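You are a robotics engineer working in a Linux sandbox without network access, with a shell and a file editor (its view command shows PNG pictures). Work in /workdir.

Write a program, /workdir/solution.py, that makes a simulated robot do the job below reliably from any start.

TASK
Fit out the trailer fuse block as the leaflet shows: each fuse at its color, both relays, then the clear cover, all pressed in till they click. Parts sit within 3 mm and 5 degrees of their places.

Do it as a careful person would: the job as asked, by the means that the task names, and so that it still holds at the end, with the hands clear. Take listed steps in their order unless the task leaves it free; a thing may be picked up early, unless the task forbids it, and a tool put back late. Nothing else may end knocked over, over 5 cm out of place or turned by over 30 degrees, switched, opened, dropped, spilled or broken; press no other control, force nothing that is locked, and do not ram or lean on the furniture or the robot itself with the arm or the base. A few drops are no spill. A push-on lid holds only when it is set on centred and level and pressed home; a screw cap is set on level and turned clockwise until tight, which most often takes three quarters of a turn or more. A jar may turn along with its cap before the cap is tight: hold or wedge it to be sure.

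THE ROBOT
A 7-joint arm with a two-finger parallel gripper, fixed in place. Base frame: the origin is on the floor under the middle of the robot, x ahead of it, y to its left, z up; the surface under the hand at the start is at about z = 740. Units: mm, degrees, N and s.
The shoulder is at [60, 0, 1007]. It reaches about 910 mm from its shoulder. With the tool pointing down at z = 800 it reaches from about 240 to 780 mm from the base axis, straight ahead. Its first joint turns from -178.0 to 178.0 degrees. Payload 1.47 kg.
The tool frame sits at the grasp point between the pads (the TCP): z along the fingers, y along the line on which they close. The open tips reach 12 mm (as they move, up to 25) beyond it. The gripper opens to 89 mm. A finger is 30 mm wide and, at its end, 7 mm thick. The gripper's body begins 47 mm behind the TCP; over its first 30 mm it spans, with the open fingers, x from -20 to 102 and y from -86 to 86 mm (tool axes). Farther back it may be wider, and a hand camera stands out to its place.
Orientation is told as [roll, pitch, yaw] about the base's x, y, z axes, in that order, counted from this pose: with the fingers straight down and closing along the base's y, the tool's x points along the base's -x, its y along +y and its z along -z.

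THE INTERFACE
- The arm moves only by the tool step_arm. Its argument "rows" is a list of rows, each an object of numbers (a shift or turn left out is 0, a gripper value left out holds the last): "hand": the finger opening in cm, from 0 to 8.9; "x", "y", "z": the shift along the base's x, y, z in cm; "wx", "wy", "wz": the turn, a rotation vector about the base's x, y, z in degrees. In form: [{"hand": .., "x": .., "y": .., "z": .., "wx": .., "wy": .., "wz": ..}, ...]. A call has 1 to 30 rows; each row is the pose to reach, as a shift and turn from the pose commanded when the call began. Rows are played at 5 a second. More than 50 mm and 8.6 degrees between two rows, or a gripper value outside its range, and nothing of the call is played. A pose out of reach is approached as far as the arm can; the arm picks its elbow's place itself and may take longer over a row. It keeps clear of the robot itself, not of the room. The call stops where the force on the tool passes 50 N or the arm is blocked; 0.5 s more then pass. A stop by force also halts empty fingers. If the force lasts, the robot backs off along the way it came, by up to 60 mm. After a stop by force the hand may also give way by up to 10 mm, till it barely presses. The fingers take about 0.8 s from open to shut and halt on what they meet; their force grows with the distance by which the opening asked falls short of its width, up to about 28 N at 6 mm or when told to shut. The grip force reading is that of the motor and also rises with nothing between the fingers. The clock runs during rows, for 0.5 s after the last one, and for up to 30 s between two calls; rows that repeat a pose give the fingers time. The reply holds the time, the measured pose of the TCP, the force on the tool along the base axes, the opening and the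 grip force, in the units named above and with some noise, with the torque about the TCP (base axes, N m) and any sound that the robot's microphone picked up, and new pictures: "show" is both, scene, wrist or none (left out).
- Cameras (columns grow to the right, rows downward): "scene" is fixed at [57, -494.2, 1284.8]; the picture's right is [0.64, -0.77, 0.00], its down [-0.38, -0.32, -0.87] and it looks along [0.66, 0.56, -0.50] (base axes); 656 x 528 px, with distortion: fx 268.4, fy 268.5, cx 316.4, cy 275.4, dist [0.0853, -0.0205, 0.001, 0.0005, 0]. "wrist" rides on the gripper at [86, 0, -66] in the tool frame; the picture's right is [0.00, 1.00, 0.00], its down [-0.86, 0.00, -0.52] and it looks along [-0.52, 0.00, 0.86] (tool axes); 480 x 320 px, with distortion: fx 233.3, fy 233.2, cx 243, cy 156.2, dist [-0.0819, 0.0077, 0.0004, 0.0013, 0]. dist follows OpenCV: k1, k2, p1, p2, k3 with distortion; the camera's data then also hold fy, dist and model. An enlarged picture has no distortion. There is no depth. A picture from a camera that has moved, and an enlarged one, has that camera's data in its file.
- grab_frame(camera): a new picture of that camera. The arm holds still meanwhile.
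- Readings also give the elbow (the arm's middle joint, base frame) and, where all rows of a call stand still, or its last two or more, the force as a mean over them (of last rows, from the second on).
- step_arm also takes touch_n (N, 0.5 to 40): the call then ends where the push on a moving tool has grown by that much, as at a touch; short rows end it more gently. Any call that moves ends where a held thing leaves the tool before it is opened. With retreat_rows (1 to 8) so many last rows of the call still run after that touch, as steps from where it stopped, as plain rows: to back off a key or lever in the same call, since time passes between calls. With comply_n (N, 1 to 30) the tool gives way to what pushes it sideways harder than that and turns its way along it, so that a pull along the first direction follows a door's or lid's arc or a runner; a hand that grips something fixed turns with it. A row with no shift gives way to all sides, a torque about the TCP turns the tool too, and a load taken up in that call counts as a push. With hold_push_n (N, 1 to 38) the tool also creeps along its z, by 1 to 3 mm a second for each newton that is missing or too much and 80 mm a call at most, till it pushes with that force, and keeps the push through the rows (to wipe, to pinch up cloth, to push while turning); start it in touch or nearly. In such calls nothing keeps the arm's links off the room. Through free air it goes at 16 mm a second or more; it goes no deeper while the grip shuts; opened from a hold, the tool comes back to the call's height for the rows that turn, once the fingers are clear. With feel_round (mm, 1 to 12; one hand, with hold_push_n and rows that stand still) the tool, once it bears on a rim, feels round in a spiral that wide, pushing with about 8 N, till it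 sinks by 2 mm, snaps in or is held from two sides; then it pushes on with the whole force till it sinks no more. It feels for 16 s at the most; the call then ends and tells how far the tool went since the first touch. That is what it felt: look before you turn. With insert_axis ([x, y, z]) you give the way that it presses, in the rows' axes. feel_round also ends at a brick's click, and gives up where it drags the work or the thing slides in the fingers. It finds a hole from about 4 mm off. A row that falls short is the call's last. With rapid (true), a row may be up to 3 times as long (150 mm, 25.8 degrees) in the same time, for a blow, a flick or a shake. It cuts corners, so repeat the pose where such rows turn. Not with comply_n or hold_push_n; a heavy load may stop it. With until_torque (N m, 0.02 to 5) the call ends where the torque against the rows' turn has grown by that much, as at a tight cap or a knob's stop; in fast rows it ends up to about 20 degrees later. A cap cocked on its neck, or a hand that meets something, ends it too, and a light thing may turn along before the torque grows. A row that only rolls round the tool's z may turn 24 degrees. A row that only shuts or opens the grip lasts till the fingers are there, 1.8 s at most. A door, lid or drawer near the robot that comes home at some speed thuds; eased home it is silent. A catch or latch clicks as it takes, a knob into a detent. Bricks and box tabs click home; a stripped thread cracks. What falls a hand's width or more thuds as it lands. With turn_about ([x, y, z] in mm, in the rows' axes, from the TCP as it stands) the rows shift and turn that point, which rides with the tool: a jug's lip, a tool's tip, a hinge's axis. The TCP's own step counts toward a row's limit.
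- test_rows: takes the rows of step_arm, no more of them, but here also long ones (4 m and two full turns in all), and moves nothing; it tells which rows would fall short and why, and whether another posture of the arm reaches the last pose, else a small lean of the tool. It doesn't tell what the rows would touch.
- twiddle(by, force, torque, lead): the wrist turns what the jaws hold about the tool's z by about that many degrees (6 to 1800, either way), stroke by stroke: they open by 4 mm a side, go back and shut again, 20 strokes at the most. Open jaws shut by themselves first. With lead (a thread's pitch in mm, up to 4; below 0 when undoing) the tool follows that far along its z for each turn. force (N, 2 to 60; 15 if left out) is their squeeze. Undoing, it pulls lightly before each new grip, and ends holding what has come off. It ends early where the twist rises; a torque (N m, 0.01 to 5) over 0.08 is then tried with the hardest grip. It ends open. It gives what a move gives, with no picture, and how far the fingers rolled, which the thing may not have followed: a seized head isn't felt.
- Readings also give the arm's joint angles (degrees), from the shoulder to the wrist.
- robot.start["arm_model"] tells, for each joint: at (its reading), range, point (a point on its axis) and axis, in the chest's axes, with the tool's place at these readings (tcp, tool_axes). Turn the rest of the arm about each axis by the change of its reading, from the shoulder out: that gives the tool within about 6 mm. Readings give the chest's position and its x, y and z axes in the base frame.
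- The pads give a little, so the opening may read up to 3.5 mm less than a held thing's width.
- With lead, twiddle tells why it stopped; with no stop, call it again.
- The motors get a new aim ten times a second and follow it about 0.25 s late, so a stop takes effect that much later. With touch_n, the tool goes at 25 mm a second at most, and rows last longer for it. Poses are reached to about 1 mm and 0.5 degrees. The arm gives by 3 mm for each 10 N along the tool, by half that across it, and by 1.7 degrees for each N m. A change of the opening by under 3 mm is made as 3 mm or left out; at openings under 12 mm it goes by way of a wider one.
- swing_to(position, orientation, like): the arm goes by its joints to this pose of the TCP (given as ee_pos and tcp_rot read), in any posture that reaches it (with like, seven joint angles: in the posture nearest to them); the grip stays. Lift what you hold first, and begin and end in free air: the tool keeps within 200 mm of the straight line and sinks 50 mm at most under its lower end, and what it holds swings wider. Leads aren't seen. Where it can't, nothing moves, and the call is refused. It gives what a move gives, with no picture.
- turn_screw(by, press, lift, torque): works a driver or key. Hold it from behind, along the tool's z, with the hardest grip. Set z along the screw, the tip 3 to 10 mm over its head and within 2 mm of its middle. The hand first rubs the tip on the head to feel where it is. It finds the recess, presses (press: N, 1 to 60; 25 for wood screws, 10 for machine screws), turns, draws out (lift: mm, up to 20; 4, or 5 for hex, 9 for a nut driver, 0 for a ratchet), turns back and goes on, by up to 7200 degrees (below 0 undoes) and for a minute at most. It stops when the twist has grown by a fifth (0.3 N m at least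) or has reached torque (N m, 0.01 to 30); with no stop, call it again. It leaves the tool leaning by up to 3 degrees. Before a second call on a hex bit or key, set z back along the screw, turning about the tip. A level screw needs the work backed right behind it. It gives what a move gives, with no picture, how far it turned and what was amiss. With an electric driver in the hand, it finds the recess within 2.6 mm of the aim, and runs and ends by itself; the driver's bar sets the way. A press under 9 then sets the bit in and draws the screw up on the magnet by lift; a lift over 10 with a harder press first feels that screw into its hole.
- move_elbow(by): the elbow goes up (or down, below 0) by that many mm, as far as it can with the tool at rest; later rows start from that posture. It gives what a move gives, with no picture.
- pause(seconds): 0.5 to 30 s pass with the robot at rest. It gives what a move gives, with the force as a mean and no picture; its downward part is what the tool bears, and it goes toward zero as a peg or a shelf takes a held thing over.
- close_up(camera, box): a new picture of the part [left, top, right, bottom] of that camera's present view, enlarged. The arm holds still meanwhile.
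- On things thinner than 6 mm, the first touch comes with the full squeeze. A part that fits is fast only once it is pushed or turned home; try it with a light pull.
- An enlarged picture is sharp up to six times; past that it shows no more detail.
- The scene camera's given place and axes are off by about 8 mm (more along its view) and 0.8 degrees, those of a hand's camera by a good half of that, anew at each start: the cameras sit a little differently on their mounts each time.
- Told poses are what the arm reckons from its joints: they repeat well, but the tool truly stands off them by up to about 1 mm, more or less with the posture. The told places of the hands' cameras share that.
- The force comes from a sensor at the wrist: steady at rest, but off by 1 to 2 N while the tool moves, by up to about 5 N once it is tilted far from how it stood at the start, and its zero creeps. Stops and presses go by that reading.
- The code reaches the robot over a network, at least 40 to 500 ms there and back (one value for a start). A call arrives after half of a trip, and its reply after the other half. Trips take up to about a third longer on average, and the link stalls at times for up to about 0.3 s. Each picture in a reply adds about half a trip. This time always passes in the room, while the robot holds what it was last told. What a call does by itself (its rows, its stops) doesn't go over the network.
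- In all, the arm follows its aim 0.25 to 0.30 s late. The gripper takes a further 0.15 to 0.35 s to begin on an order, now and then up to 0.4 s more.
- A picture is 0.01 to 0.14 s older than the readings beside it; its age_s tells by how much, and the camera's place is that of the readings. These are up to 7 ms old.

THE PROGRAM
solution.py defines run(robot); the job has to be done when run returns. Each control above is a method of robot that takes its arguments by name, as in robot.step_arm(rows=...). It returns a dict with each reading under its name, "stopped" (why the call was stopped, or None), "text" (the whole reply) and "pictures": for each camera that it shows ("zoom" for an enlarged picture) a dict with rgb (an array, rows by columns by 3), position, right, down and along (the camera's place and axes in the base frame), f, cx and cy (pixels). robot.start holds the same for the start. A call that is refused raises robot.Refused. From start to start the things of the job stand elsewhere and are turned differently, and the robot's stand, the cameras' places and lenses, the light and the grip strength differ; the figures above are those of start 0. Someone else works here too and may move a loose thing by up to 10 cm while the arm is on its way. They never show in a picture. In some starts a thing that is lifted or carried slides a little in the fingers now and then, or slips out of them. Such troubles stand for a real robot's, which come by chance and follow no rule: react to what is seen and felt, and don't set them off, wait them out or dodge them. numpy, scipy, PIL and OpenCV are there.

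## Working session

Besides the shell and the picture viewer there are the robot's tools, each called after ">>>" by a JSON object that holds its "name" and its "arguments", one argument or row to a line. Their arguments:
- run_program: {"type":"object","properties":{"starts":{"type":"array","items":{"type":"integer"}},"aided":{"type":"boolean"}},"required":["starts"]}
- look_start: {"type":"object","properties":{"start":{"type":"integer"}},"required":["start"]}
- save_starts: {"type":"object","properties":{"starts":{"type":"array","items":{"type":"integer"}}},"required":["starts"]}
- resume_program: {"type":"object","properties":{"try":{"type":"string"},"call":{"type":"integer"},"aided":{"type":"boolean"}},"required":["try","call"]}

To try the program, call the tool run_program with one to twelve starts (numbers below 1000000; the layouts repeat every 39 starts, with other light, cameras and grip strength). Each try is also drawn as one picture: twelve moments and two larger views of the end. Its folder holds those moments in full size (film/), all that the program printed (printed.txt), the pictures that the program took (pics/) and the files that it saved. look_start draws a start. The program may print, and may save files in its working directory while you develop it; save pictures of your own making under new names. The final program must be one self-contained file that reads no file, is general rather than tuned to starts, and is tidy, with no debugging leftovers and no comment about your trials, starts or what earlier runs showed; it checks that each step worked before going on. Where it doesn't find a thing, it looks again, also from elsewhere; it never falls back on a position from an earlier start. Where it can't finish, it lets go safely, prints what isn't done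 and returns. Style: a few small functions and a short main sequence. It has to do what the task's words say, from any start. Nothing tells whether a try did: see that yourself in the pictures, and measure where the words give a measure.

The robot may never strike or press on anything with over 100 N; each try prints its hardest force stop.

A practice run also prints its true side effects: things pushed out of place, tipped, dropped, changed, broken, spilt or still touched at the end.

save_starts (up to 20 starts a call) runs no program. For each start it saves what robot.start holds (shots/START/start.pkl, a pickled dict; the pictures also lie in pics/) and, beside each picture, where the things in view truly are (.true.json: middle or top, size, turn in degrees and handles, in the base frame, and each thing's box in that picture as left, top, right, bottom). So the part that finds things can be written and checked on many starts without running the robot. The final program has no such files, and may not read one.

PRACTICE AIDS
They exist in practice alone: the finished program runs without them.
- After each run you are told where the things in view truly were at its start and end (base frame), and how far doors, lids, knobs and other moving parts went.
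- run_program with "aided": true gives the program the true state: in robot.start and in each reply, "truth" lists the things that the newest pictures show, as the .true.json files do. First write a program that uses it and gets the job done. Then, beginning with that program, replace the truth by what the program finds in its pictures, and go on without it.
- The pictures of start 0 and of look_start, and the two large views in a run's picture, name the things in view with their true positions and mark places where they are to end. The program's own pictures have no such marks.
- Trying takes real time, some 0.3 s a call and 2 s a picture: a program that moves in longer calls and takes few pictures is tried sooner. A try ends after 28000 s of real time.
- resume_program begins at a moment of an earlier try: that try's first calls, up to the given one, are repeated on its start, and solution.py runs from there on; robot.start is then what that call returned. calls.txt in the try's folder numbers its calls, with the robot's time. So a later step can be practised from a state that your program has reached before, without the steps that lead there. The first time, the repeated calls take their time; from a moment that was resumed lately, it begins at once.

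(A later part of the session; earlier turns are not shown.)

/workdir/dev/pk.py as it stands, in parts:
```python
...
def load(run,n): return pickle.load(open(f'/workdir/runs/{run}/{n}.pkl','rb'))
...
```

View /workdir/pics/a.png

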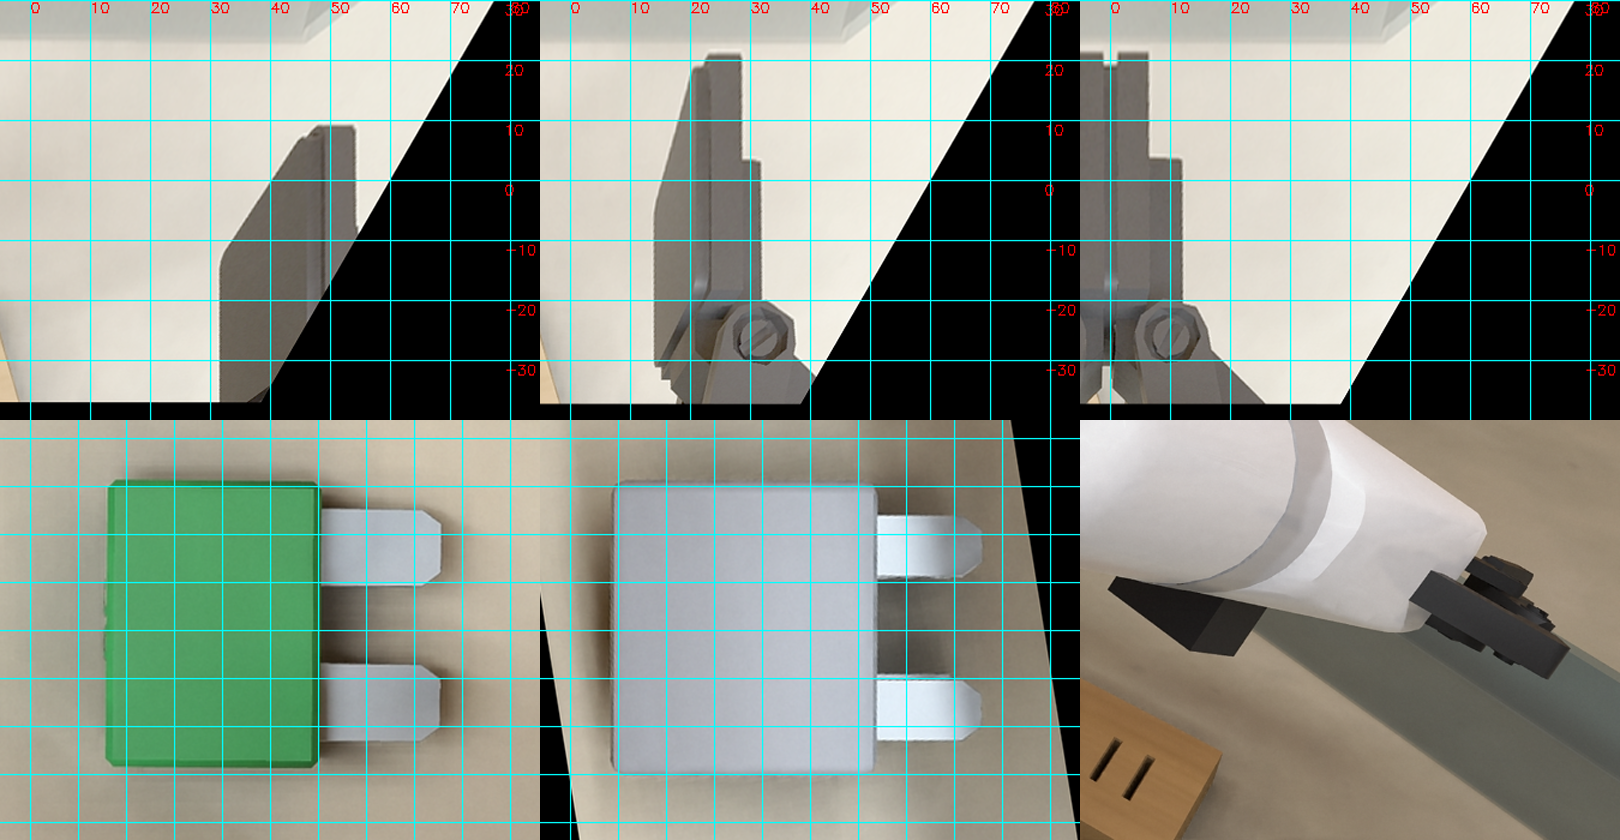

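View /workdir/pics/b.png

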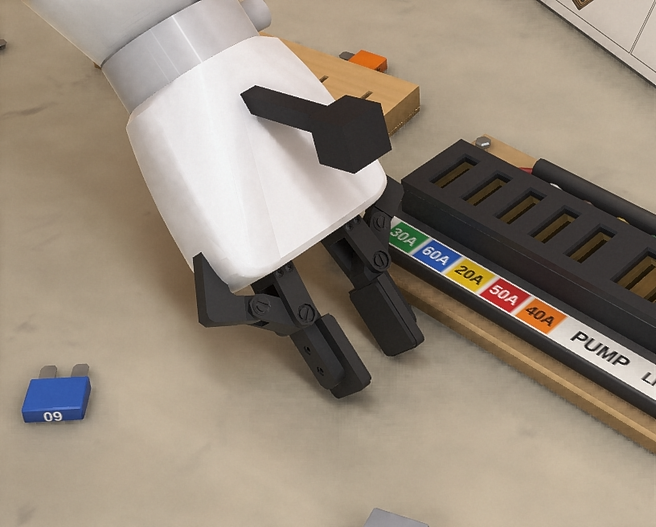

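```bash
cd /workdir && ls && cat dev/base1.py && cat dev/geo.py && cat dev/pk.py && cat dev/mont.py
```

```text
dev
pics
runs
shots
solution.py
start0
tools_list.py
import numpy as np, cv2, pickle
from scipy.spatial.transform import Rotation as Rot
R0=np.diag([-1.,1,-1])
def rot_of(r): return Rot.from_euler('xyz',r['tcp_rot'],degrees=True).as_matrix()@R0
def E(roll=0,pitch=0,yaw=0): return Rot.from_euler('xyz',[roll,pitch,yaw],degrees=True).as_matrix()@R0
def rpy(R): return Rot.from_matrix(R@R0).as_euler('xyz',degrees=True)
def rv(v): return Rot.from_rotvec(v,degrees=True).as_matrix()
class Kin:
    def __init__(s,start):
        m=start['arm_model']; s.at=np.array(m['at']); s.lim=np.array(m['range'])
        c=np.array(start['chest position'])
        s.pt=np.array(m['point'])+c; s.ax=np.array(m['axis']); s.ax/=np.linalg.norm(s.ax,axis=1)[:,None]
        s.tcp=np.array(m['tcp'])+c; s.R=Rot.from_matrix(np.array(m['tool_axes']).T).as_matrix()
    def fk(s,q):
        R=np.eye(3);t=np.zeros(3);P=[];A=[]
        rs=Rot.from_rotvec(s.ax*(q-s.at)[:,None],degrees=True).as_matrix()
        for i in range(7):
            P.append(R@s.pt[i]+t);A.append(R@s.ax[i])
            R=R@rs[i]; t=P[-1]-R@s.pt[i]
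        return R@s.tcp+t,R@s.R,np.array(P),np.array(A)
    def ik(s,p,R,q,pull=0.1,n=80):
        q=np.array(q,float)
        for k in range(n):
            pp,RR,P,A=s.fk(q)
            e=np.r_[p-pp,200*Rot.from_matrix(R@RR.T).as_rotvec()]
            J=np.vstack([np.cross(A,pp-P).T,200*A.T])
            Ji=J.T@np.linalg.inv(J@J.T+25*np.eye(6))
            g=np.zeros(7); g[2]=-q[2]*pull if k<n-15 else 0
            dq=np.degrees(Ji@e)+(np.eye(7)-Ji@J)@g
            dq*=min(1,20/max(1e-9,abs(dq).max()))
            q=np.clip(q+dq,s.lim[:,0]+4,s.lim[:,1]-4)
        return q,np.linalg.norm(e)
    def best(s,p,R):
        az=np.degrees(np.arctan2(p[1],p[0]-60)); out=[]
        for q5,q6 in((0,70),(70,70),(-70,70)):
          for q7 in(-120,0,120):
            q,e=s.ik(p,R,[az,10,0,90,q5,q6,q7])
            if e<1: out.append((abs(q[2])+0.3*abs(q[4])+0.1*abs(q[6]),q))
        return min(out,key=lambda o:o[0])[1] if out else None
class Arm:
    def __init__(s,robot):
        s.r=robot; s.last=robot.start; s.kin=Kin(robot.start); s.quiet=False; s.cp=s.p; s.cR=s.R
    p=property(lambda s:np.array(s.last['ee_pos'])); R=property(lambda s:rot_of(s.last))
    def log(s,tag):
        if s.quiet: return
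        L=s.last
        ex=[l[:70] for l in L['text'].split('\n') if l.split(':')[0] not in('time','ee_pos','tcp_rot','contact_force','wrist_torque','grip_width','finger_force','joint angles','elbow','chest position','chest axes',"joints allow a turn about the tool's z of",'stops so far','mean force')]
        print(tag,'t',L['time'],L['ee_pos'],L['tcp_rot'],'F',L['contact_force'],'T',L['wrist_torque'],'w',L['grip_width'],L['finger_force'],'q',np.round(L['joint angles']).astype(int).tolist(),ex)
    def go(s,p=None,R=None,hand=None,step=45,settle=1,**kw):
        R=s.cR if R is None else R
        p=s.cp if p is None else np.array(p,float)
        d=p-s.cp; w=Rot.from_matrix(R@s.cR.T).as_rotvec(degrees=True)
        n=int(min(30-settle,max(1,np.ceil(np.linalg.norm(d)/step),np.ceil(np.linalg.norm(w)/8))))
        rows=[]
        for i in range(1,n+1+settle):
            f=min(1,i/n)
            row=dict(zip(('x','y','z','wx','wy','wz'),[*(d*f/10),*(w*f)]))
            if hand is not None: row['hand']=hand/10
            rows.append({k:float(v) for k,v in row.items()})
        s.last=s.r.step_arm(rows=rows,**kw)
        T=s.last['text']
        if "row's line" in T:
            f=np.clip((s.p-s.cp)@d/(d@d),0,1); s.cp=s.cp+f*d; s.cR=rv(w*f)@s.cR
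        elif s.last['stopped'] or 'out of reach' in T or 'hold_push_n' in kw or 'comply_n' in kw: s.cp,s.cR=s.p,s.R
        else: s.cp,s.cR=p,R
        s.log('go '+str(p.round(1)))
        return s.last
    def grip(s,w,n=3,**kw):
        s.last=s.r.step_arm(rows=[{'hand':w/10}]*n,**kw); s.log('grip %g'%w)
    def swing(s,p,R):
        p=np.array(p,float); q=s.kin.best(p,R)
        kw={} if q is None else dict(like=q.tolist())
        try:
            s.last=s.r.swing_to(position=p.tolist(),orientation=rpy(R).tolist(),**kw)
        except s.r.Refused as e:
            print('REFUSED',e); return False
        s.cp,s.cR=p,R
        s.log('swing %s %s'%(p.round(1),None if q is None else q.round().astype(int).tolist())); return True
    def save(s,name,r):
        pickle.dump(dict(r,arm={k:v for k,v in s.last.items() if k!='pictures'}),open(name+'.pkl','wb'))
    def zoom(s,name,pt,size,cam='wrist'):
        c=s.r.start['pictures'][cam]
        if cam=='wrist':
            Rt=rot_of(s.r.start); M=s.R@Rt.T
            pos=s.p+M@(c['position']-np.array(s.r.start['ee_pos'])); A=np.array([c['right'],c['down'],c['along']])@M.T
        else: pos=c['position'];A=np.array([c['right'],c['down'],c['along']])
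        v=A@(np.array(pt)-pos); u=np.array([c['cx'],c['cy']])+c['f']*v[:2]/v[2]
        H,W=c['rgb'].shape[:2]; h=min(H/2,c['f']*size/v[2]/2); w=h*W/H
        u=np.clip(u,[w,h],[W-w,H-h])
        r=s.r.close_up(camera=cam,box=[int(u[0]-w),int(u[1]-h),int(u[0]+w),int(u[1]+h)]); s.save(name,r); return r
    def look(s,name,pt,dist,yaw,pitch=31,size=250):
        R=E(0,pitch,yaw); al=R@np.array([-.518,0,.855])
        s.swing(np.array(pt)-al*dist-R@np.array([86.3,0,-66.4]),R); s.go()
        return s.zoom(name,pt,size)
import sys; sys.path.insert(0,'/workdir/dev')
from pk import *
from scipy.optimize import least_squares
from scipy.spatial.transform import Rotation as Rot
class V:
    def __init__(s,p,cal=np.zeros(6)):
        s.p=p; s.rgb=p['rgb']; s.set(cal)
    def set(s,cal):
        p=s.p; A=np.array([p['right'],p['down'],p['along']]); s.pos=p['position']+A.T@cal[:3]; s.A=Rot.from_rotvec(cal[3:],degrees=True).as_matrix()@A; s.c=np.array([p['cx'],p['cy']]); s.f=p['f']; return s
    def proj(s,X):
        v=(np.asarray(X,float)-s.pos)@s.A.T; return s.c+s.f*v[...,:2]/v[...,2:]
    def plane(s,u,z):
        u=np.asarray(u,float); d=np.concatenate([(u-s.c)/s.f,np.ones(u.shape[:-1]+(1,))],-1)@s.A
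        return s.pos+d*((z-s.pos[2])/d[...,2:])
    def rect(s,z,x0,x1,y0,y1,res):
        X,Y=np.meshgrid(np.arange(x1,x0,-res),np.arange(y1,y0,-res),indexing='ij')
        u=s.proj(np.stack([X,Y,0*X+z],-1)).astype(np.float32)
        return cv2.remap(s.rgb,u[...,0],u[...,1],cv2.INTER_CUBIC)
def squares(v):
    hsv=cv2.cvtColor(v.rgb,cv2.COLOR_RGB2HSV); out={}
    for k,(name,h0,h1,y) in enumerate((('g',50,80,-20),('b',100,125,-42),('y',20,30,-64),('r',170,184,-86),('o',7,14,-108))):
        h=hsv[...,0].astype(int)
        m=(((h-h0)%180<=h1-h0)&(hsv[...,1]>110)&(hsv[...,2]>80)).astype(np.uint8)
        cs,_=cv2.findContours(m,cv2.RETR_EXTERNAL,cv2.CHAIN_APPROX_NONE)
        best=None
        for c in cs:
            P=v.plane(cv2.convexHull(c)[:,0],760)[:,:2].astype(np.float32)
            (cx,cy),(w,hh),an=cv2.minAreaRect(P)
            if 12<min(w,hh) and max(w,hh)<25 and 480<cx<520: best=(cx,cy,w,hh)
        if best: out[k]=(v.proj([best[0],best[1],760]),best)
    return out
if __name__=='__main__':
    names='B0 B1 B3 B4 B5 B6'.split()
    vs=[V(pic('006_start0',n)) for n in names]; ob=[squares(v) for v in vs]
    for n,o in zip(names,ob): print(n,[np.round(b[1],1).tolist() for b in o.values()])
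    def res(x):
        r=[]
        for v,o in zip(vs,ob):
            v.set(x[:6])
            for k,(u,_) in o.items():
                X=np.array([x[6]+k*x[10]*np.sin(x[9]),x[7]-k*x[10]*np.cos(x[9]),x[8]])
                r+=list((v.plane(u,x[8])-X)[:2])
        return np.r_[r,x[:3]/10,x[3:6]/1.5]
    s=least_squares(res,np.r_[np.zeros(6),500,-20,760,0,22]); print(s.x.round(3),np.degrees(s.x[9]),s.fun.round(2))
import pickle,cv2,sys,numpy as np
sys.path.insert(0,'/workdir/dev')
from mont import mont
def load(run,n): return pickle.load(open(f'/workdir/runs/{run}/{n}.pkl','rb'))
def pic(run,n):
    d=load(run,n); return list(d['pictures'].values())[-1]
if __name__=='__main__':
    out,cols,sc,run=sys.argv[1:5]
    ims=[]
    for n in sys.argv[5:]:
        im=pic(run,n)['rgb'][:,:,::-1].copy(); cv2.putText(im,n,(3,14),0,0.5,(0,0,255),1); ims.append(im)
    mont(out,ims,int(cols),float(sc))
import sys,cv2,numpy as np
def mont(out,files,cols=2,scale=1.0,cell=None):
    ims=[cv2.imread(f) if isinstance(f,str) else f for f in files]
    ims=[cv2.resize(i,None,fx=scale,fy=scale,interpolation=cv2.INTER_CUBIC if scale>1 else cv2.INTER_AREA) for i in ims]
    H=max(i.shape[0] for i in ims);W=max(i.shape[1] for i in ims)
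    rows=(len(ims)+cols-1)//cols
    o=np.zeros((rows*H,cols*W,3),np.uint8)
    for k,i in enumerate(ims):
        r,c=divmod(k,cols); o[r*H:r*H+i.shape[0],c*W:c*W+i.shape[1]]=i
        if isinstance(files[k],str): cv2.putText(o,files[k].split('/')[-1][:-4],(c*W+3,r*H+14),0,0.5,(0,0,255),1)
    cv2.imwrite(out,o)
if __name__=='__main__':
    mont(sys.argv[1],sys.argv[4:],int(sys.argv[2]),float(sys.argv[3]))
```

```bash
cd /workdir && cat shots/0/pics/000_scene.true.json | head -150; ls shots/0 shots/0/pics; python -c "
import pickle
s=pickle.load(open('shots/0/start.pkl','rb'))
print(s['arm_model']); print(s['text'])"
```

```text
{"time_s": 0.0, "things": [{"name": "red fuse", "centre": [463.0, 339.0, 744.0], "size": [9.0, 29.0, 34.0], "yaw": -7.0, "tilt": 90, "foot_top_z": [740.0, 749.0], "box": [212, 284, 224, 292]}, {"name": "yellow fuse", "centre": [382.0, 258.0, 744.0], "size": [9.0, 29.0, 34.0], "yaw": -37.0, "tilt": 90, "foot_top_z": [740.0, 749.0], "box": [204, 302, 216, 310]}, {"name": "green fuse", "centre": [460.0, 55.0, 744.0], "size": [9.0, 29.0, 34.0], "yaw": 67.0, "tilt": 90, "foot_top_z": [740.0, 749.0], "box": [263, 315, 275, 324]}, {"name": "orange fuse", "centre": [612.0, 119.0, 744.0], "size": [9.0, 29.0, 34.0], "yaw": 119.0, "tilt": 90, "foot_top_z": [740.0, 749.0], "box": [286, 288, 296, 292]}, {"name": "blue fuse", "centre": [310.0, 20.0, 744.0], "size": [9.0, 29.0, 34.0], "yaw": 44.0, "tilt": 90, "foot_top_z": [740.0, 749.0], "box": [226, 347, 240, 359]}, {"name": "relay", "centre": [342.0, -186.0, 752.0], "size": [24.0, 30.0, 38.0], "yaw": -71.0, "tilt": 90, "foot_top_z": [740.0, 764.0], "box": [287, 375, 307, 395]}, {"name": "relay", "centre": [404.0, -367.0, 752.0], "size": [24.0, 30.0, 38.0], "yaw": -171.0, "tilt": 90, "foot_top_z": [740.0,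 764.0], "box": [373, 401, 394, 428]}, {"name": "fuse block cover", "centre": [650.0, -481.0, 765.0], "size": [227.0, 59.0, 51.0], "yaw": 73.0, "tilt": 0, "foot_top_z": [740.0, 791.0], "box": [427, 327, 550, 422]}, {"name": "purple fuse", "centre": [552.0, 173.0, 765.0], "size": [9.0, 29.0, 34.0], "yaw": -81.0, "tilt": 0, "foot_top_z": [747.0, 782.0], "box": [262, 283, 269, 291]}, {"name": "fuse holder", "centre": [555.0, 156.0, 750.0], "size": [220.0, 70.0, 20.0], "yaw": -81.0, "tilt": 0, "foot_top_z": [740.0, 760.0], "box": [240, 279, 301, 310]}]}shots/0:
pics
start.pkl

shots/0/pics:
000_scene.json
000_scene.png
000_scene.true.json
000_wrist.json
000_wrist.png
000_wrist.true.json
{'at': [64.87, -15.61, -31.38, 121.76, -8.54, 71.83, -143.03], 'range': [[-175.0, 175.0], [-116.0, 118.0], [-175.0, 175.0], [-3.0, 181.0], [-175.0, 175.0], [-95.0, 178.0], [-175.0, 175.0]], 'point': [[60.0, 0.0, 0.0], [60.0, 0.0, 0.0], [26.5, -71.4, 282.2], [69.6, -43.9, 294.3], [355.1, 157.7, 260.3], [355.1, 157.7, 260.3], [415.8, 203.5, 163.3]], 'axis': [[0.0, 0.0, 1.0], [-0.9053, 0.4247, 0.0], [-0.1142, -0.2435, 0.9631], [-0.56, 0.8166, 0.1401], [0.7578, 0.5732, -0.3117], [-0.6035, 0.7974, -0.0011], [0.0007, -0.0008, -1.0]], 'slides': [False, False, False, False, False, False, False], 'tcp': [415.9, 203.4, 13.5], 'tool_axes': [[-1.0, -0.0026, -0.0007], [-0.0026, 1.0, -0.0008], [0.0007, -0.0008, -1.0]]}
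time: 0.0
ee_pos: [415.8, 203.6, 1020.3]
tcp_rot: [0.0, 0.0, 0.2]
contact_force: [0.0, 0.0, 0.0]
wrist_torque: [0.0, 0.0, 0.0]
grip_width: 89.0
finger_force: 0.0
joint angles: [64.9, -15.6, -31.4, 121.8, -8.5, 71.8, -143.0]
elbow: [69.9, -44.0, 1300.9]
chest position: [-0.1, -0.0, 1006.9]
chest axes: [[1.0, 0.0004, 0.0], [-0.0004, 1.0, 0.0], [0.0, 0.0, 1.0]]
```

View /workdir/start0/pics/000_scene.png

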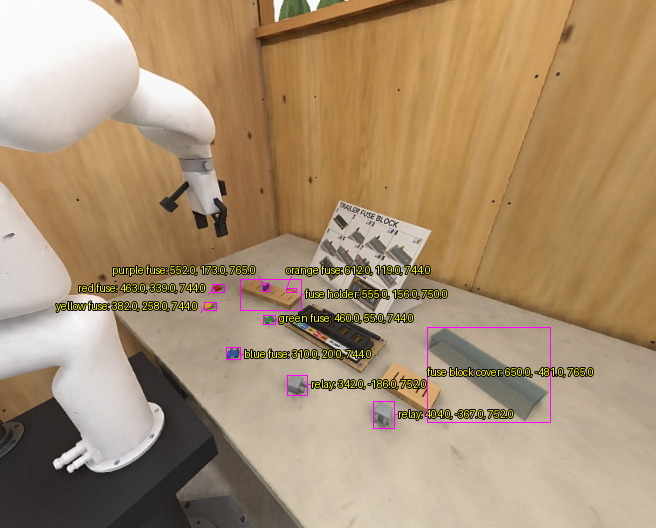

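```bash
cd /workdir && cat solution.py | tail -50; cat tools_list.py; python dev/pk.py pics/m.png 3 1 006_start0 B0 B1a B1b B3 F0 R0 R1 C0 G40; ls runs runs/007_start0
```

```text
            Rt=rot_of(s.r.start); M=s.R@Rt.T
            pos=s.p+M@(c['position']-np.array(s.r.start['ee_pos'])); A=np.array([c['right'],c['down'],c['along']])@M.T
        else: pos=c['position'];A=np.array([c['right'],c['down'],c['along']])
        v=A@(np.array(pt)-pos); u=np.array([c['cx'],c['cy']])+c['f']*v[:2]/v[2]
        H,W=c['rgb'].shape[:2]; h=min(H/2,c['f']*size/v[2]/2); w=h*W/H
        u=np.clip(u,[w,h],[W-w,H-h])
        r=s.r.close_up(camera=cam,box=[int(u[0]-w),int(u[1]-h),int(u[0]+w),int(u[1]+h)]); s.save(name,r); return r
    def look(s,name,pt,dist,yaw,pitch=31,size=250):
        R=E(0,pitch,yaw); al=R@np.array([-.518,0,.855])
        s.swing(np.array(pt)-al*dist-R@np.array([86.3,0,-66.4]),R); s.go()
        return s.zoom(name,pt,size)
def frame(u,w):
    u=np.array(u,float);w=np.array(w,float); return np.array([np.cross(w,u),w,u]).T
def do(a,name,c,yaw,T,L,slot,tilt,s,side,width):
    robot=a.r
    u=np.array([np.cos(np.radians(yaw)),np.sin(np.radians(yaw)),0])
    head=np.array([c[0],c[1],740+T/2])-u*L/2
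    R=E(0,tilt,yaw+180)
    corner=head+u*s; corner[2]=740
    p=corner-R@np.array([-15,0,25.2])
    a.swing(p+[0,0,80],R); a.grip(42)
    a.go(p+[0,0,6],R); a.go(p-[0,0,4],touch_n=2,step=1.5)
    a.go(a.cp+[0,0,0.8]); a.zoom(name+'pre',head+u*17,70)
    a.grip(0,4)
    Mp=frame(u,R[:,1]); Rt=a.R.T@Mp; tt=a.R.T@(head-a.p); tt[1]=0
    print('in hand',tt,Rt.round(3))
    a.go(a.cp+[0,0,100]); a.zoom(name+'held',a.p+a.R@(tt+Rt[:,2]*17),70)
    R2=E(0,tilt-90,side+0.1)
    M2=frame([0,0,-1],R2[:,1]); R2=M2@Rt.T
    def at(z): return np.array([*slot,z+L])-R2@tt
    a.swing(at(870),R2); a.go(at(792),R2); a.zoom(name+'above',[*slot,795],90)
    a.go(at(772),touch_n=4,step=1.5)
    print('tip z',(a.p+a.R@(tt+Rt[:,2]*L)))
    a.zoom(name+'in',[*slot,795],90)
    for i in range(10):
        r=a.go(a.cp-[0,0,1],settle=2); print('   tip z',(a.p+a.R@(tt+Rt[:,2]*L)).round(1))
        if abs(r['contact_force'][2])>25 or 'click' in r['text']: break
    a.zoom(name+'in2',[*slot,795],90)
    a.go(a.cp+[0,0,2]); a.grip(40); a.go(a.cp+[0,0,50]); a.zoom(name+'left',[*slot,795],90)
    a.grip(0); a.go([*slot,850],E(0,0,side))
    a.go([*slot,820],touch_n=3,step=1.5); print('top z',a.p[2]-24.3)
    for i in range(16):
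        r=a.go(a.cp-[0,0,1.5],settle=2)
        if abs(r['contact_force'][2])>42: break
    a.go([*slot,880]); a.zoom(name+'done',[*slot,795],90)
def run(robot):
    a=Arm(robot)
    do(a,'red',[463,339],-7,8.9,34.3,[531.1,-119.0],62,6,90,29)
    do(a,'rel',[404,-367],-171,24,38,[531.2,-182.5],55,5,-90,30)
    print(robot.grab_frame(camera='scene')['truth'])
import json,pickle,glob
for s in range(39):
    d=pickle.load(open(f'shots/{s}/start.pkl','rb'))
    th={}
    for c in ('scene','wrist'):
        for t in json.load(open(f'shots/{s}/pics/000_{c}.true.json'))['things']:
            th[(t['name'],tuple(t['centre']))]=t
    p=d['pictures']
    print('==',s,d['ee_pos'],d['tcp_rot'],'scene',p['scene']['position'],p['scene']['f'],p['scene']['rgb'].shape,'wrist',p['wrist']['f'],p['wrist']['rgb'].shape, (p['wrist']['position']-d['ee_pos']).round(1),p['wrist']['along'],d['chest position'])
    for k,t in sorted(th.items()):
        print('   ',t['name'],t['centre'],t['size'],t['yaw'],t['tilt'],t['foot_top_z'],{a:b for a,b in t.items() if a not in('name','centre','size','yaw','tilt','foot_top_z','box')} or '')
runs:
002_start1
004_start0
005_start0
006_start0
007_start0

runs/007_start0:
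calls.txt
film
film.png
pics
printed.txt
redabove.pkl
reddone.pkl
redheld.pkl
redin.pkl
redin2.pkl
redleft.pkl
redpre.pkl
relabove.pkl
reldone.pkl
relheld.pkl
relin.pkl
relin2.pkl
relleft.pkl
relpre.pkl
solution.py
```

View /workdir/pics/m.png

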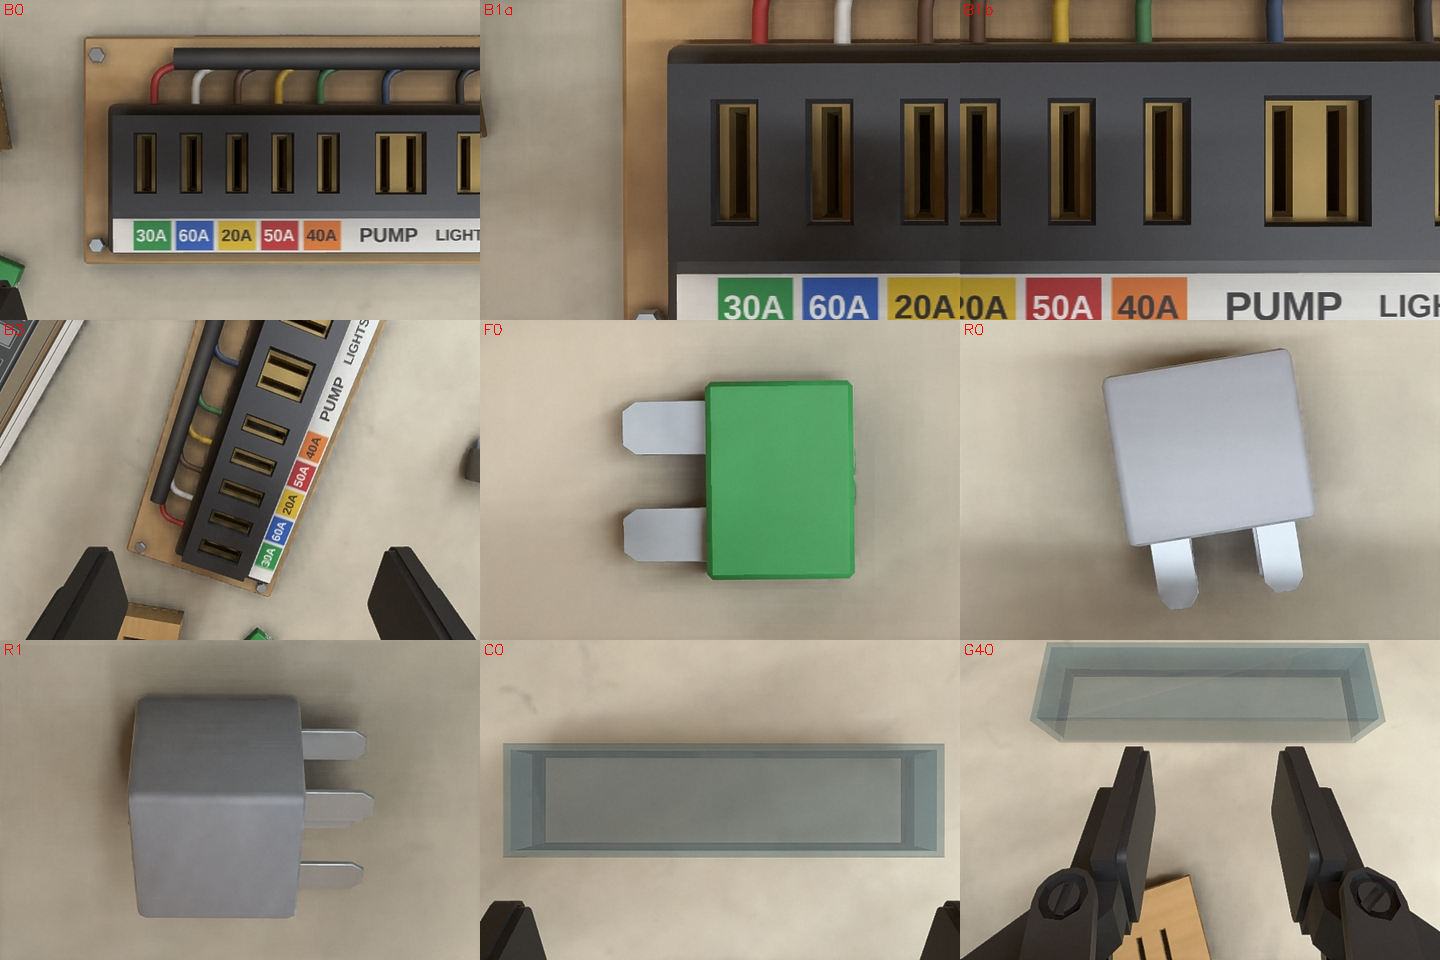

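```bash
cd /workdir && cut -c1-260 runs/007_start0/printed.txt | tail -62; python dev/pk.py pics/m.png 4 0.8 007_start0 redpre redheld redabove redin redleft reddone relpre relheld relabove relin relleft reldone
```

```text
go [ 531.  -119.1  821.2] t 76.2 [531.3, -119.0, 827.1] [-0.1, -0.1, 89.9] F [-2.9, 0.6, 11.6] T [-0.04, 0.15, -0.01] w 0.0 21.7 q [-41, 49, 47, 84, 142, -63, -77] []
go [ 531.  -119.1  819.7] t 77.7 [531.4, -119.0, 827.1] [-0.1, -0.1, 89.9] F [-4.0, 0.5, 15.3] T [-0.01, 0.17, 0.0] w 0.0 21.8 q [-41, 49, 47, 84, 142, -63, -77] []
go [ 531.1 -119.   880. ] t 79.1 [531.8, -119.0, 879.8] [-0.1, -0.2, 89.9] F [0.2, 0.1, 0.2] T [-0.01, 0.03, 0.01] w 0.0 22.6 q [-42, 46, 50, 81, 144, -70, -79] []
swing [ 429.7 -362.9  846.7] [-29, 54, 0, 65, -32, 106, 146] t 84.6 [577.2, -210.3, 802.7] [22.0, 4.5, 37.7] F [3.7, -1.3, -1.9] T [-0.06, -0.19, 0.03] w 0.0 22.5 q [-34, 46, 14, 77, -3, 79, 122] ['stopped: the force on the tool passed its limit at 74 N (the r
grip 42 t 87.5 [577.6, -209.8, 802.9] [21.9, 4.8, 38.0] F [0.1, 0.4, 0.1] T [-0.06, 0.0, 0.03] w 41.9 0.0 q [-34, 46, 14, 76, -3, 80, 122] []
go [ 429.7 -362.9  772.7] t 89.1 [580.8, -212.1, 798.3] [23.2, 4.6, 38.3] F [-2.5, 2.0, 4.6] T [0.08, 0.17, 0.04] w 43.2 3.3 q [-33, 49, 13, 73, -3, 82, 121] ['stopped in row 3: the force on the tool passed its limit at 78 N (the ']
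go [ 429.7 -362.9  762.7] t 90.4 [579.6, -214.8, 799.1] [22.6, 4.7, 38.1] F [-1.3, -1.4, 0.8] T [0.04, -0.05, -0.01] w 42.2 0.1 q [-33, 48, 13, 74, -3, 81, 121] ['stopped in row 2: the force on the tool changed by as much as was aske']
go [ 579.  -213.9  798.7] t 91.7 [580.6, -212.2, 799.0] [22.6, 4.5, 38.2] F [0.0, 0.1, 0.3] T [-0.05, -0.01, 0.02] w 41.9 0.1 q [-33, 48, 13, 74, -2, 81, 121] []
grip 0 t 94.7 [580.9, -212.1, 798.9] [22.4, 4.5, 38.2] F [-0.1, 0.4, 0.1] T [-0.08, -0.02, 0.01] w 0.0 22.3 q [-33, 48, 13, 74, -3, 80, 121] []
in hand [213.87158194   0.          50.82537497] [[ 0.078 -0.486  0.87 ]
 [ 0.38   0.822  0.425]
 [-0.922  0.297  0.249]]
go [ 579.  -213.9  898.7] t 96.4 [580.6, -211.9, 899.3] [22.3, 4.5, 38.2] F [0.1, 0.0, -0.3] T [0.01, 0.02, 0.01] w 0.0 21.7 q [-32, 42, 12, 67, -1, 93, 121] []
swing [ 620.1 -152.3 1106.8] [6, 7, 0, 111, -82, 73, -91] t 102.1 [620.4, -152.0, 1106.2] [-59.5, -60.4, -9.2] F [0.1, -0.3, 0.1] T [-0.01, 0.02, 0.0] w 0.0 22.9 q [0, 7, 7, 111, -83, 74, -91] []
go [ 620.1 -152.3 1028.8] t 103.6 [619.9, -152.4, 1028.7] [-59.4, -60.6, -9.3] F [-0.2, -0.3, 0.4] T [0.03, 0.03, 0.03] w 0.0 22.6 q [0, 13, 6, 115, -86, 73, -80] []
go [ 620.1 -152.3 1008.8] t 108.0 [620.1, -152.3, 1008.2] [-59.4, -60.5, -9.4] F [0.0, -0.2, 0.2] T [0.0, 0.04, 0.0] w 0.0 22.0 q [0, 15, 6, 116, -87, 73, -78] []
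tip z [ 531.28982055 -181.87141984  771.31562173]
go [ 620.1 -152.3 1007.8] t 109.9 [620.1, -152.4, 1007.3] [-59.3, -60.5, -9.4] F [0.2, -0.2, 0.1] T [-0.01, 0.03, -0.02] w 0.0 21.8 q [0, 15, 6, 116, -87, 73, -78] []
   tip z [ 531.4 -181.9  770.4]
go [ 620.1 -152.3 1006.8] t 111.3 [619.9, -152.5, 1006.4] [-59.3, -60.5, -9.4] F [0.2, -0.1, 0.1] T [-0.01, 0.03, -0.03] w 0.0 22.4 q [0, 15, 6, 116, -87, 73, -78] []
   tip z [ 531.2 -182.   769.5]
go [ 620.1 -152.3 1005.8] t 112.8 [619.9, -152.6, 1005.5] [-59.3, -60.5, -9.4] F [0.1, 0.0, 0.2] T [0.01, 0.03, -0.01] w 0.0 22.4 q [0, 15, 6, 116, -87, 73, -77] []
   tip z [ 531.2 -182.1  768.6]
go [ 620.1 -152.3 1004.8] t 114.2 [620.0, -152.4, 1004.4] [-59.3, -60.5, -9.4] F [-0.4, -0.5, 0.1] T [0.02, 0.02, 0.06] w 0.0 22.3 q [0, 15, 6, 116, -87, 73, -77] []
   tip z [ 531.3 -181.9  767.5]
go [ 620.1 -152.3 1003.8] t 115.7 [619.9, -152.4, 1003.4] [-59.3, -60.5, -9.4] F [-0.1, 0.0, 0.2] T [0.01, 0.03, 0.02] w 0.0 23.0 q [0, 15, 6, 116, -87, 73, -77] []
   tip z [ 531.2 -181.9  766.5]
go [ 620.1 -152.3 1002.8] t 117.2 [619.9, -152.4, 1002.4] [-59.3, -60.5, -9.4] F [-0.1, 0.1, 0.4] T [0.03, 0.03, 0.02] w 0.0 21.9 q [0, 15, 6, 116, -88, 73, -77] []
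   tip z [ 531.2 -181.9  765.5]
go [ 620.1 -152.3 1001.8] t 118.7 [620.0, -152.5, 1001.5] [-59.3, -60.5, -9.4] F [-0.2, -0.2, 0.3] T [0.02, 0.02, 0.03] w 0.0 22.1 q [0, 15, 6, 116, -88, 73, -77] []
   tip z [ 531.3 -182.   764.6]
go [ 620.1 -152.3 1000.8] t 120.1 [619.9, -152.4, 1000.5] [-59.3, -60.5, -9.4] F [0.0, -0.2, 0.6] T [0.06, 0.05, 0.0] w 0.0 22.2 q [0, 15, 6, 116, -88, 73, -77] []
   tip z [ 531.2 -181.9  763.6]
go [ 620.1 -152.3  999.8] t 121.6 [620.1, -152.3, 999.5] [-59.3, -60.5, -9.4] F [0.1, -0.3, 0.2] T [0.02, 0.03, -0.01] w 0.0 22.2 q [0, 15, 6, 116, -88, 73, -77] []
   tip z [ 531.4 -181.8  762.6]
go [ 620.1 -152.3  998.8] t 123.1 [619.9, -152.3, 998.4] [-59.3, -60.5, -9.4] F [0.2, -0.3, 0.4] T [0.04, 0.05, -0.02] w 0.0 22.1 q [0, 16, 6, 116, -88, 73, -76] []
   tip z [ 531.2 -181.8  761.5]
go [ 620.1 -152.3 1000.8] t 124.8 [620.2, -152.4, 1000.5] [-59.3, -60.6, -9.4] F [0.3, 0.2, -0.2] T [-0.07, 0.03, -0.05] w 0.0 22.1 q [0, 15, 6, 116, -88, 73, -77] []
grip 40 t 126.9 [620.2, -152.4, 1000.4] [-59.3, -60.5, -9.4] F [0.4, 0.2, -0.2] T [-0.06, 0.03, -0.07] w 40.0 0.1 q [0, 15, 6, 116, -88, 73, -77] []
go [ 620.1 -152.3 1050.8] t 128.3 [620.1, -152.3, 1050.9] [-59.3, -60.5, -9.4] F [0.2, 0.1, -0.2] T [-0.05, 0.02, -0.04] w 40.0 0.1 q [0, 11, 6, 114, -85, 73, -83] []
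grip 0 t 130.9 [620.1, -152.3, 1050.7] [-59.4, -60.5, -9.4] F [0.2, 0.0, -0.2] T [-0.05, 0.03, -0.03] w 0.0 22.9 q [0, 11, 6, 114, -85, 73, -83] []
go [ 531.2 -182.5  850. ] t 134.1 [531.2, -183.2, 850.2] [0.0, -0.1, -90.0] F [0.1, 0.4, -0.1] T [-0.05, 0.01, 0.01] w 0.0 22.7 q [-26, 15, 5, 118, -2, 47, -110] []
go [ 531.2 -182.5  820. ] t 139.2 [531.3, -182.7, 819.8] [-0.1, -0.1, -90.0] F [-0.2, 0.4, 0.2] T [-0.06, -0.03, 0.0] w 0.0 22.6 q [-26, 18, 5, 119, -2, 42, -109] []
top z 795.5
go [ 531.2 -182.5  818.5] t 140.6 [531.2, -182.7, 819.0] [-0.1, -0.1, -90.0] F [0.1, 0.1, 0.3] T [0.0, 0.01, 0.0] w 0.0 22.8 q [-26, 19, 5, 120, -2, 42, -109] []
go [ 531.2 -182.5  817. ] t 142.1 [531.3, -182.9, 816.8] [-0.1, -0.1, -90.0] F [0.0, 0.3, 0.4] T [-0.04, -0.01, 0.0] w 0.0 23.0 q [-26, 19, 5, 120, -3, 42, -109] []
go [ 531.2 -182.5  815.5] t 143.6 [531.3, -182.8, 816.1] [-0.1, -0.1, -90.0] F [0.0, 0.2, 0.2] T [-0.02, -0.01, 0.0] w 0.0 23.1 q [-26, 19, 5, 120, -3, 42, -109] []
go [ 531.2 -182.5  814. ] t 145.0 [531.3, -182.7, 813.9] [-0.1, -0.1, -90.0] F [-0.1, 0.2, 0.2] T [-0.02, -0.02, 0.01] w 0.0 22.7 q [-26, 19, 5, 120, -3, 41, -109] []
go [ 531.2 -182.5  812.5] t 146.5 [531.3, -182.7, 813.0] [-0.1, -0.1, -90.0] F [0.1, 0.6, 0.0] T [-0.08, 0.0, 0.01] w 0.0 22.5 q [-26, 19, 5, 120, -3, 41, -109] []
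go [ 531.2 -182.5  811. ] t 148.0 [530.9, -182.1, 810.9] [-0.1, -0.1, -90.0] F [0.1, 0.2, 0.0] T [-0.03, 0.01, 0.01] w 0.0 22.9 q [-26, 19, 5, 120, -3, 41, -109] []
go [ 531.2 -182.5  809.5] t 149.4 [531.1, -182.2, 810.5] [-0.1, -0.1, -90.0] F [-0.6, 0.5, 2.7] T [0.02, 0.02, 0.02] w 0.0 22.8 q [-26, 19, 5, 120, -3, 41, -109] []
go [ 531.2 -182.5  808. ] t 150.9 [531.1, -182.3, 810.5] [-0.1, 0.0, -90.0] F [-1.6, 1.0, 4.6] T [0.03, 0.05, 0.04] w 0.0 22.5 q [-26, 20, 5, 120, -3, 41, -109] []
go [ 531.2 -182.5  806.5] t 152.4 [531.2, -182.3, 810.5] [-0.1, 0.0, -89.9] F [-3.4, 1.6, 8.6] T [0.08, 0.11, 0.03] w 0.0 22.0 q [-26, 20, 5, 120, -2, 41, -109] []
go [ 531.2 -182.5  805. ] t 153.8 [531.2, -182.3, 810.5] [-0.1, 0.0, -89.9] F [-4.5, 1.9, 10.4] T [0.11, 0.12, 0.05] w 0.0 22.6 q [-26, 20, 5, 120, -2, 41, -109] []
go [ 531.2 -182.5  803.5] t 155.2 [531.2, -182.3, 810.5] [-0.1, 0.0, -89.9] F [-6.6, 2.6, 14.6] T [0.12, 0.13, 0.04] w 0.0 23.1 q [-26, 20, 5, 120, -2, 41, -109] []
go [ 531.2 -182.5  802. ] t 156.7 [531.2, -182.3, 810.5] [-0.1, 0.0, -89.9] F [-7.4, 3.2, 16.5] T [0.11, 0.2, 0.04] w 0.0 22.5 q [-26, 20, 5, 120, -2, 41, -109] []
go [ 531.2 -182.5  800.5] t 158.2 [531.2, -182.3, 810.5] [-0.1, 0.0, -89.9] F [-9.4, 3.8, 20.2] T [0.14, 0.22, 0.05] w 0.0 22.6 q [-26, 20, 5, 120, -2, 41, -109] []
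go [ 531.2 -182.5  799. ] t 159.6 [531.2, -182.3, 810.5] [-0.1, 0.0, -89.9] F [-10.3, 4.2, 22.2] T [0.16, 0.26, 0.04] w 0.0 22.5 q [-26, 20, 5, 120, -2, 41, -109] []
go [ 531.2 -182.5  797.5] t 161.1 [531.2, -182.3, 810.5] [-0.1, 0.0, -89.9] F [-12.1, 4.9, 26.1] T [0.17, 0.33, 0.04] w 0.0 22.2 q [-26, 20, 5, 120, -2, 41, -109] []
go [ 531.2 -182.5  796. ] t 162.5 [531.2, -182.3, 810.5] [-0.1, 0.0, -89.9] F [-13.2, 5.3, 28.0] T [0.17, 0.32, 0.04] w 0.0 22.6 q [-26, 20, 5, 120, -2, 41, -109] []
go [ 531.2 -182.5  880. ] t 164.0 [531.0, -182.4, 879.9] [-0.1, -0.2, -90.0] F [0.1, 0.1, 0.1] T [0.0, -0.01, 0.0] w 0.0 22.9 q [-26, 12, 5, 117, -2, 51, -110] []
[{'name': 'red fuse', 'centre': [531.0, -120.0, 785.0], 'size': [9.0, 29.0, 34.0], 'yaw': -90.0, 'tilt': 0, 'foot_top_z': [768.0, 803.0]}, {'name': 'yellow fuse', 'centre': [382.0, 258.0, 744.0], 'size': [9.0, 29.0, 34.0], 'yaw': -37.0, 'tilt': 90, 'foot_top_z
```

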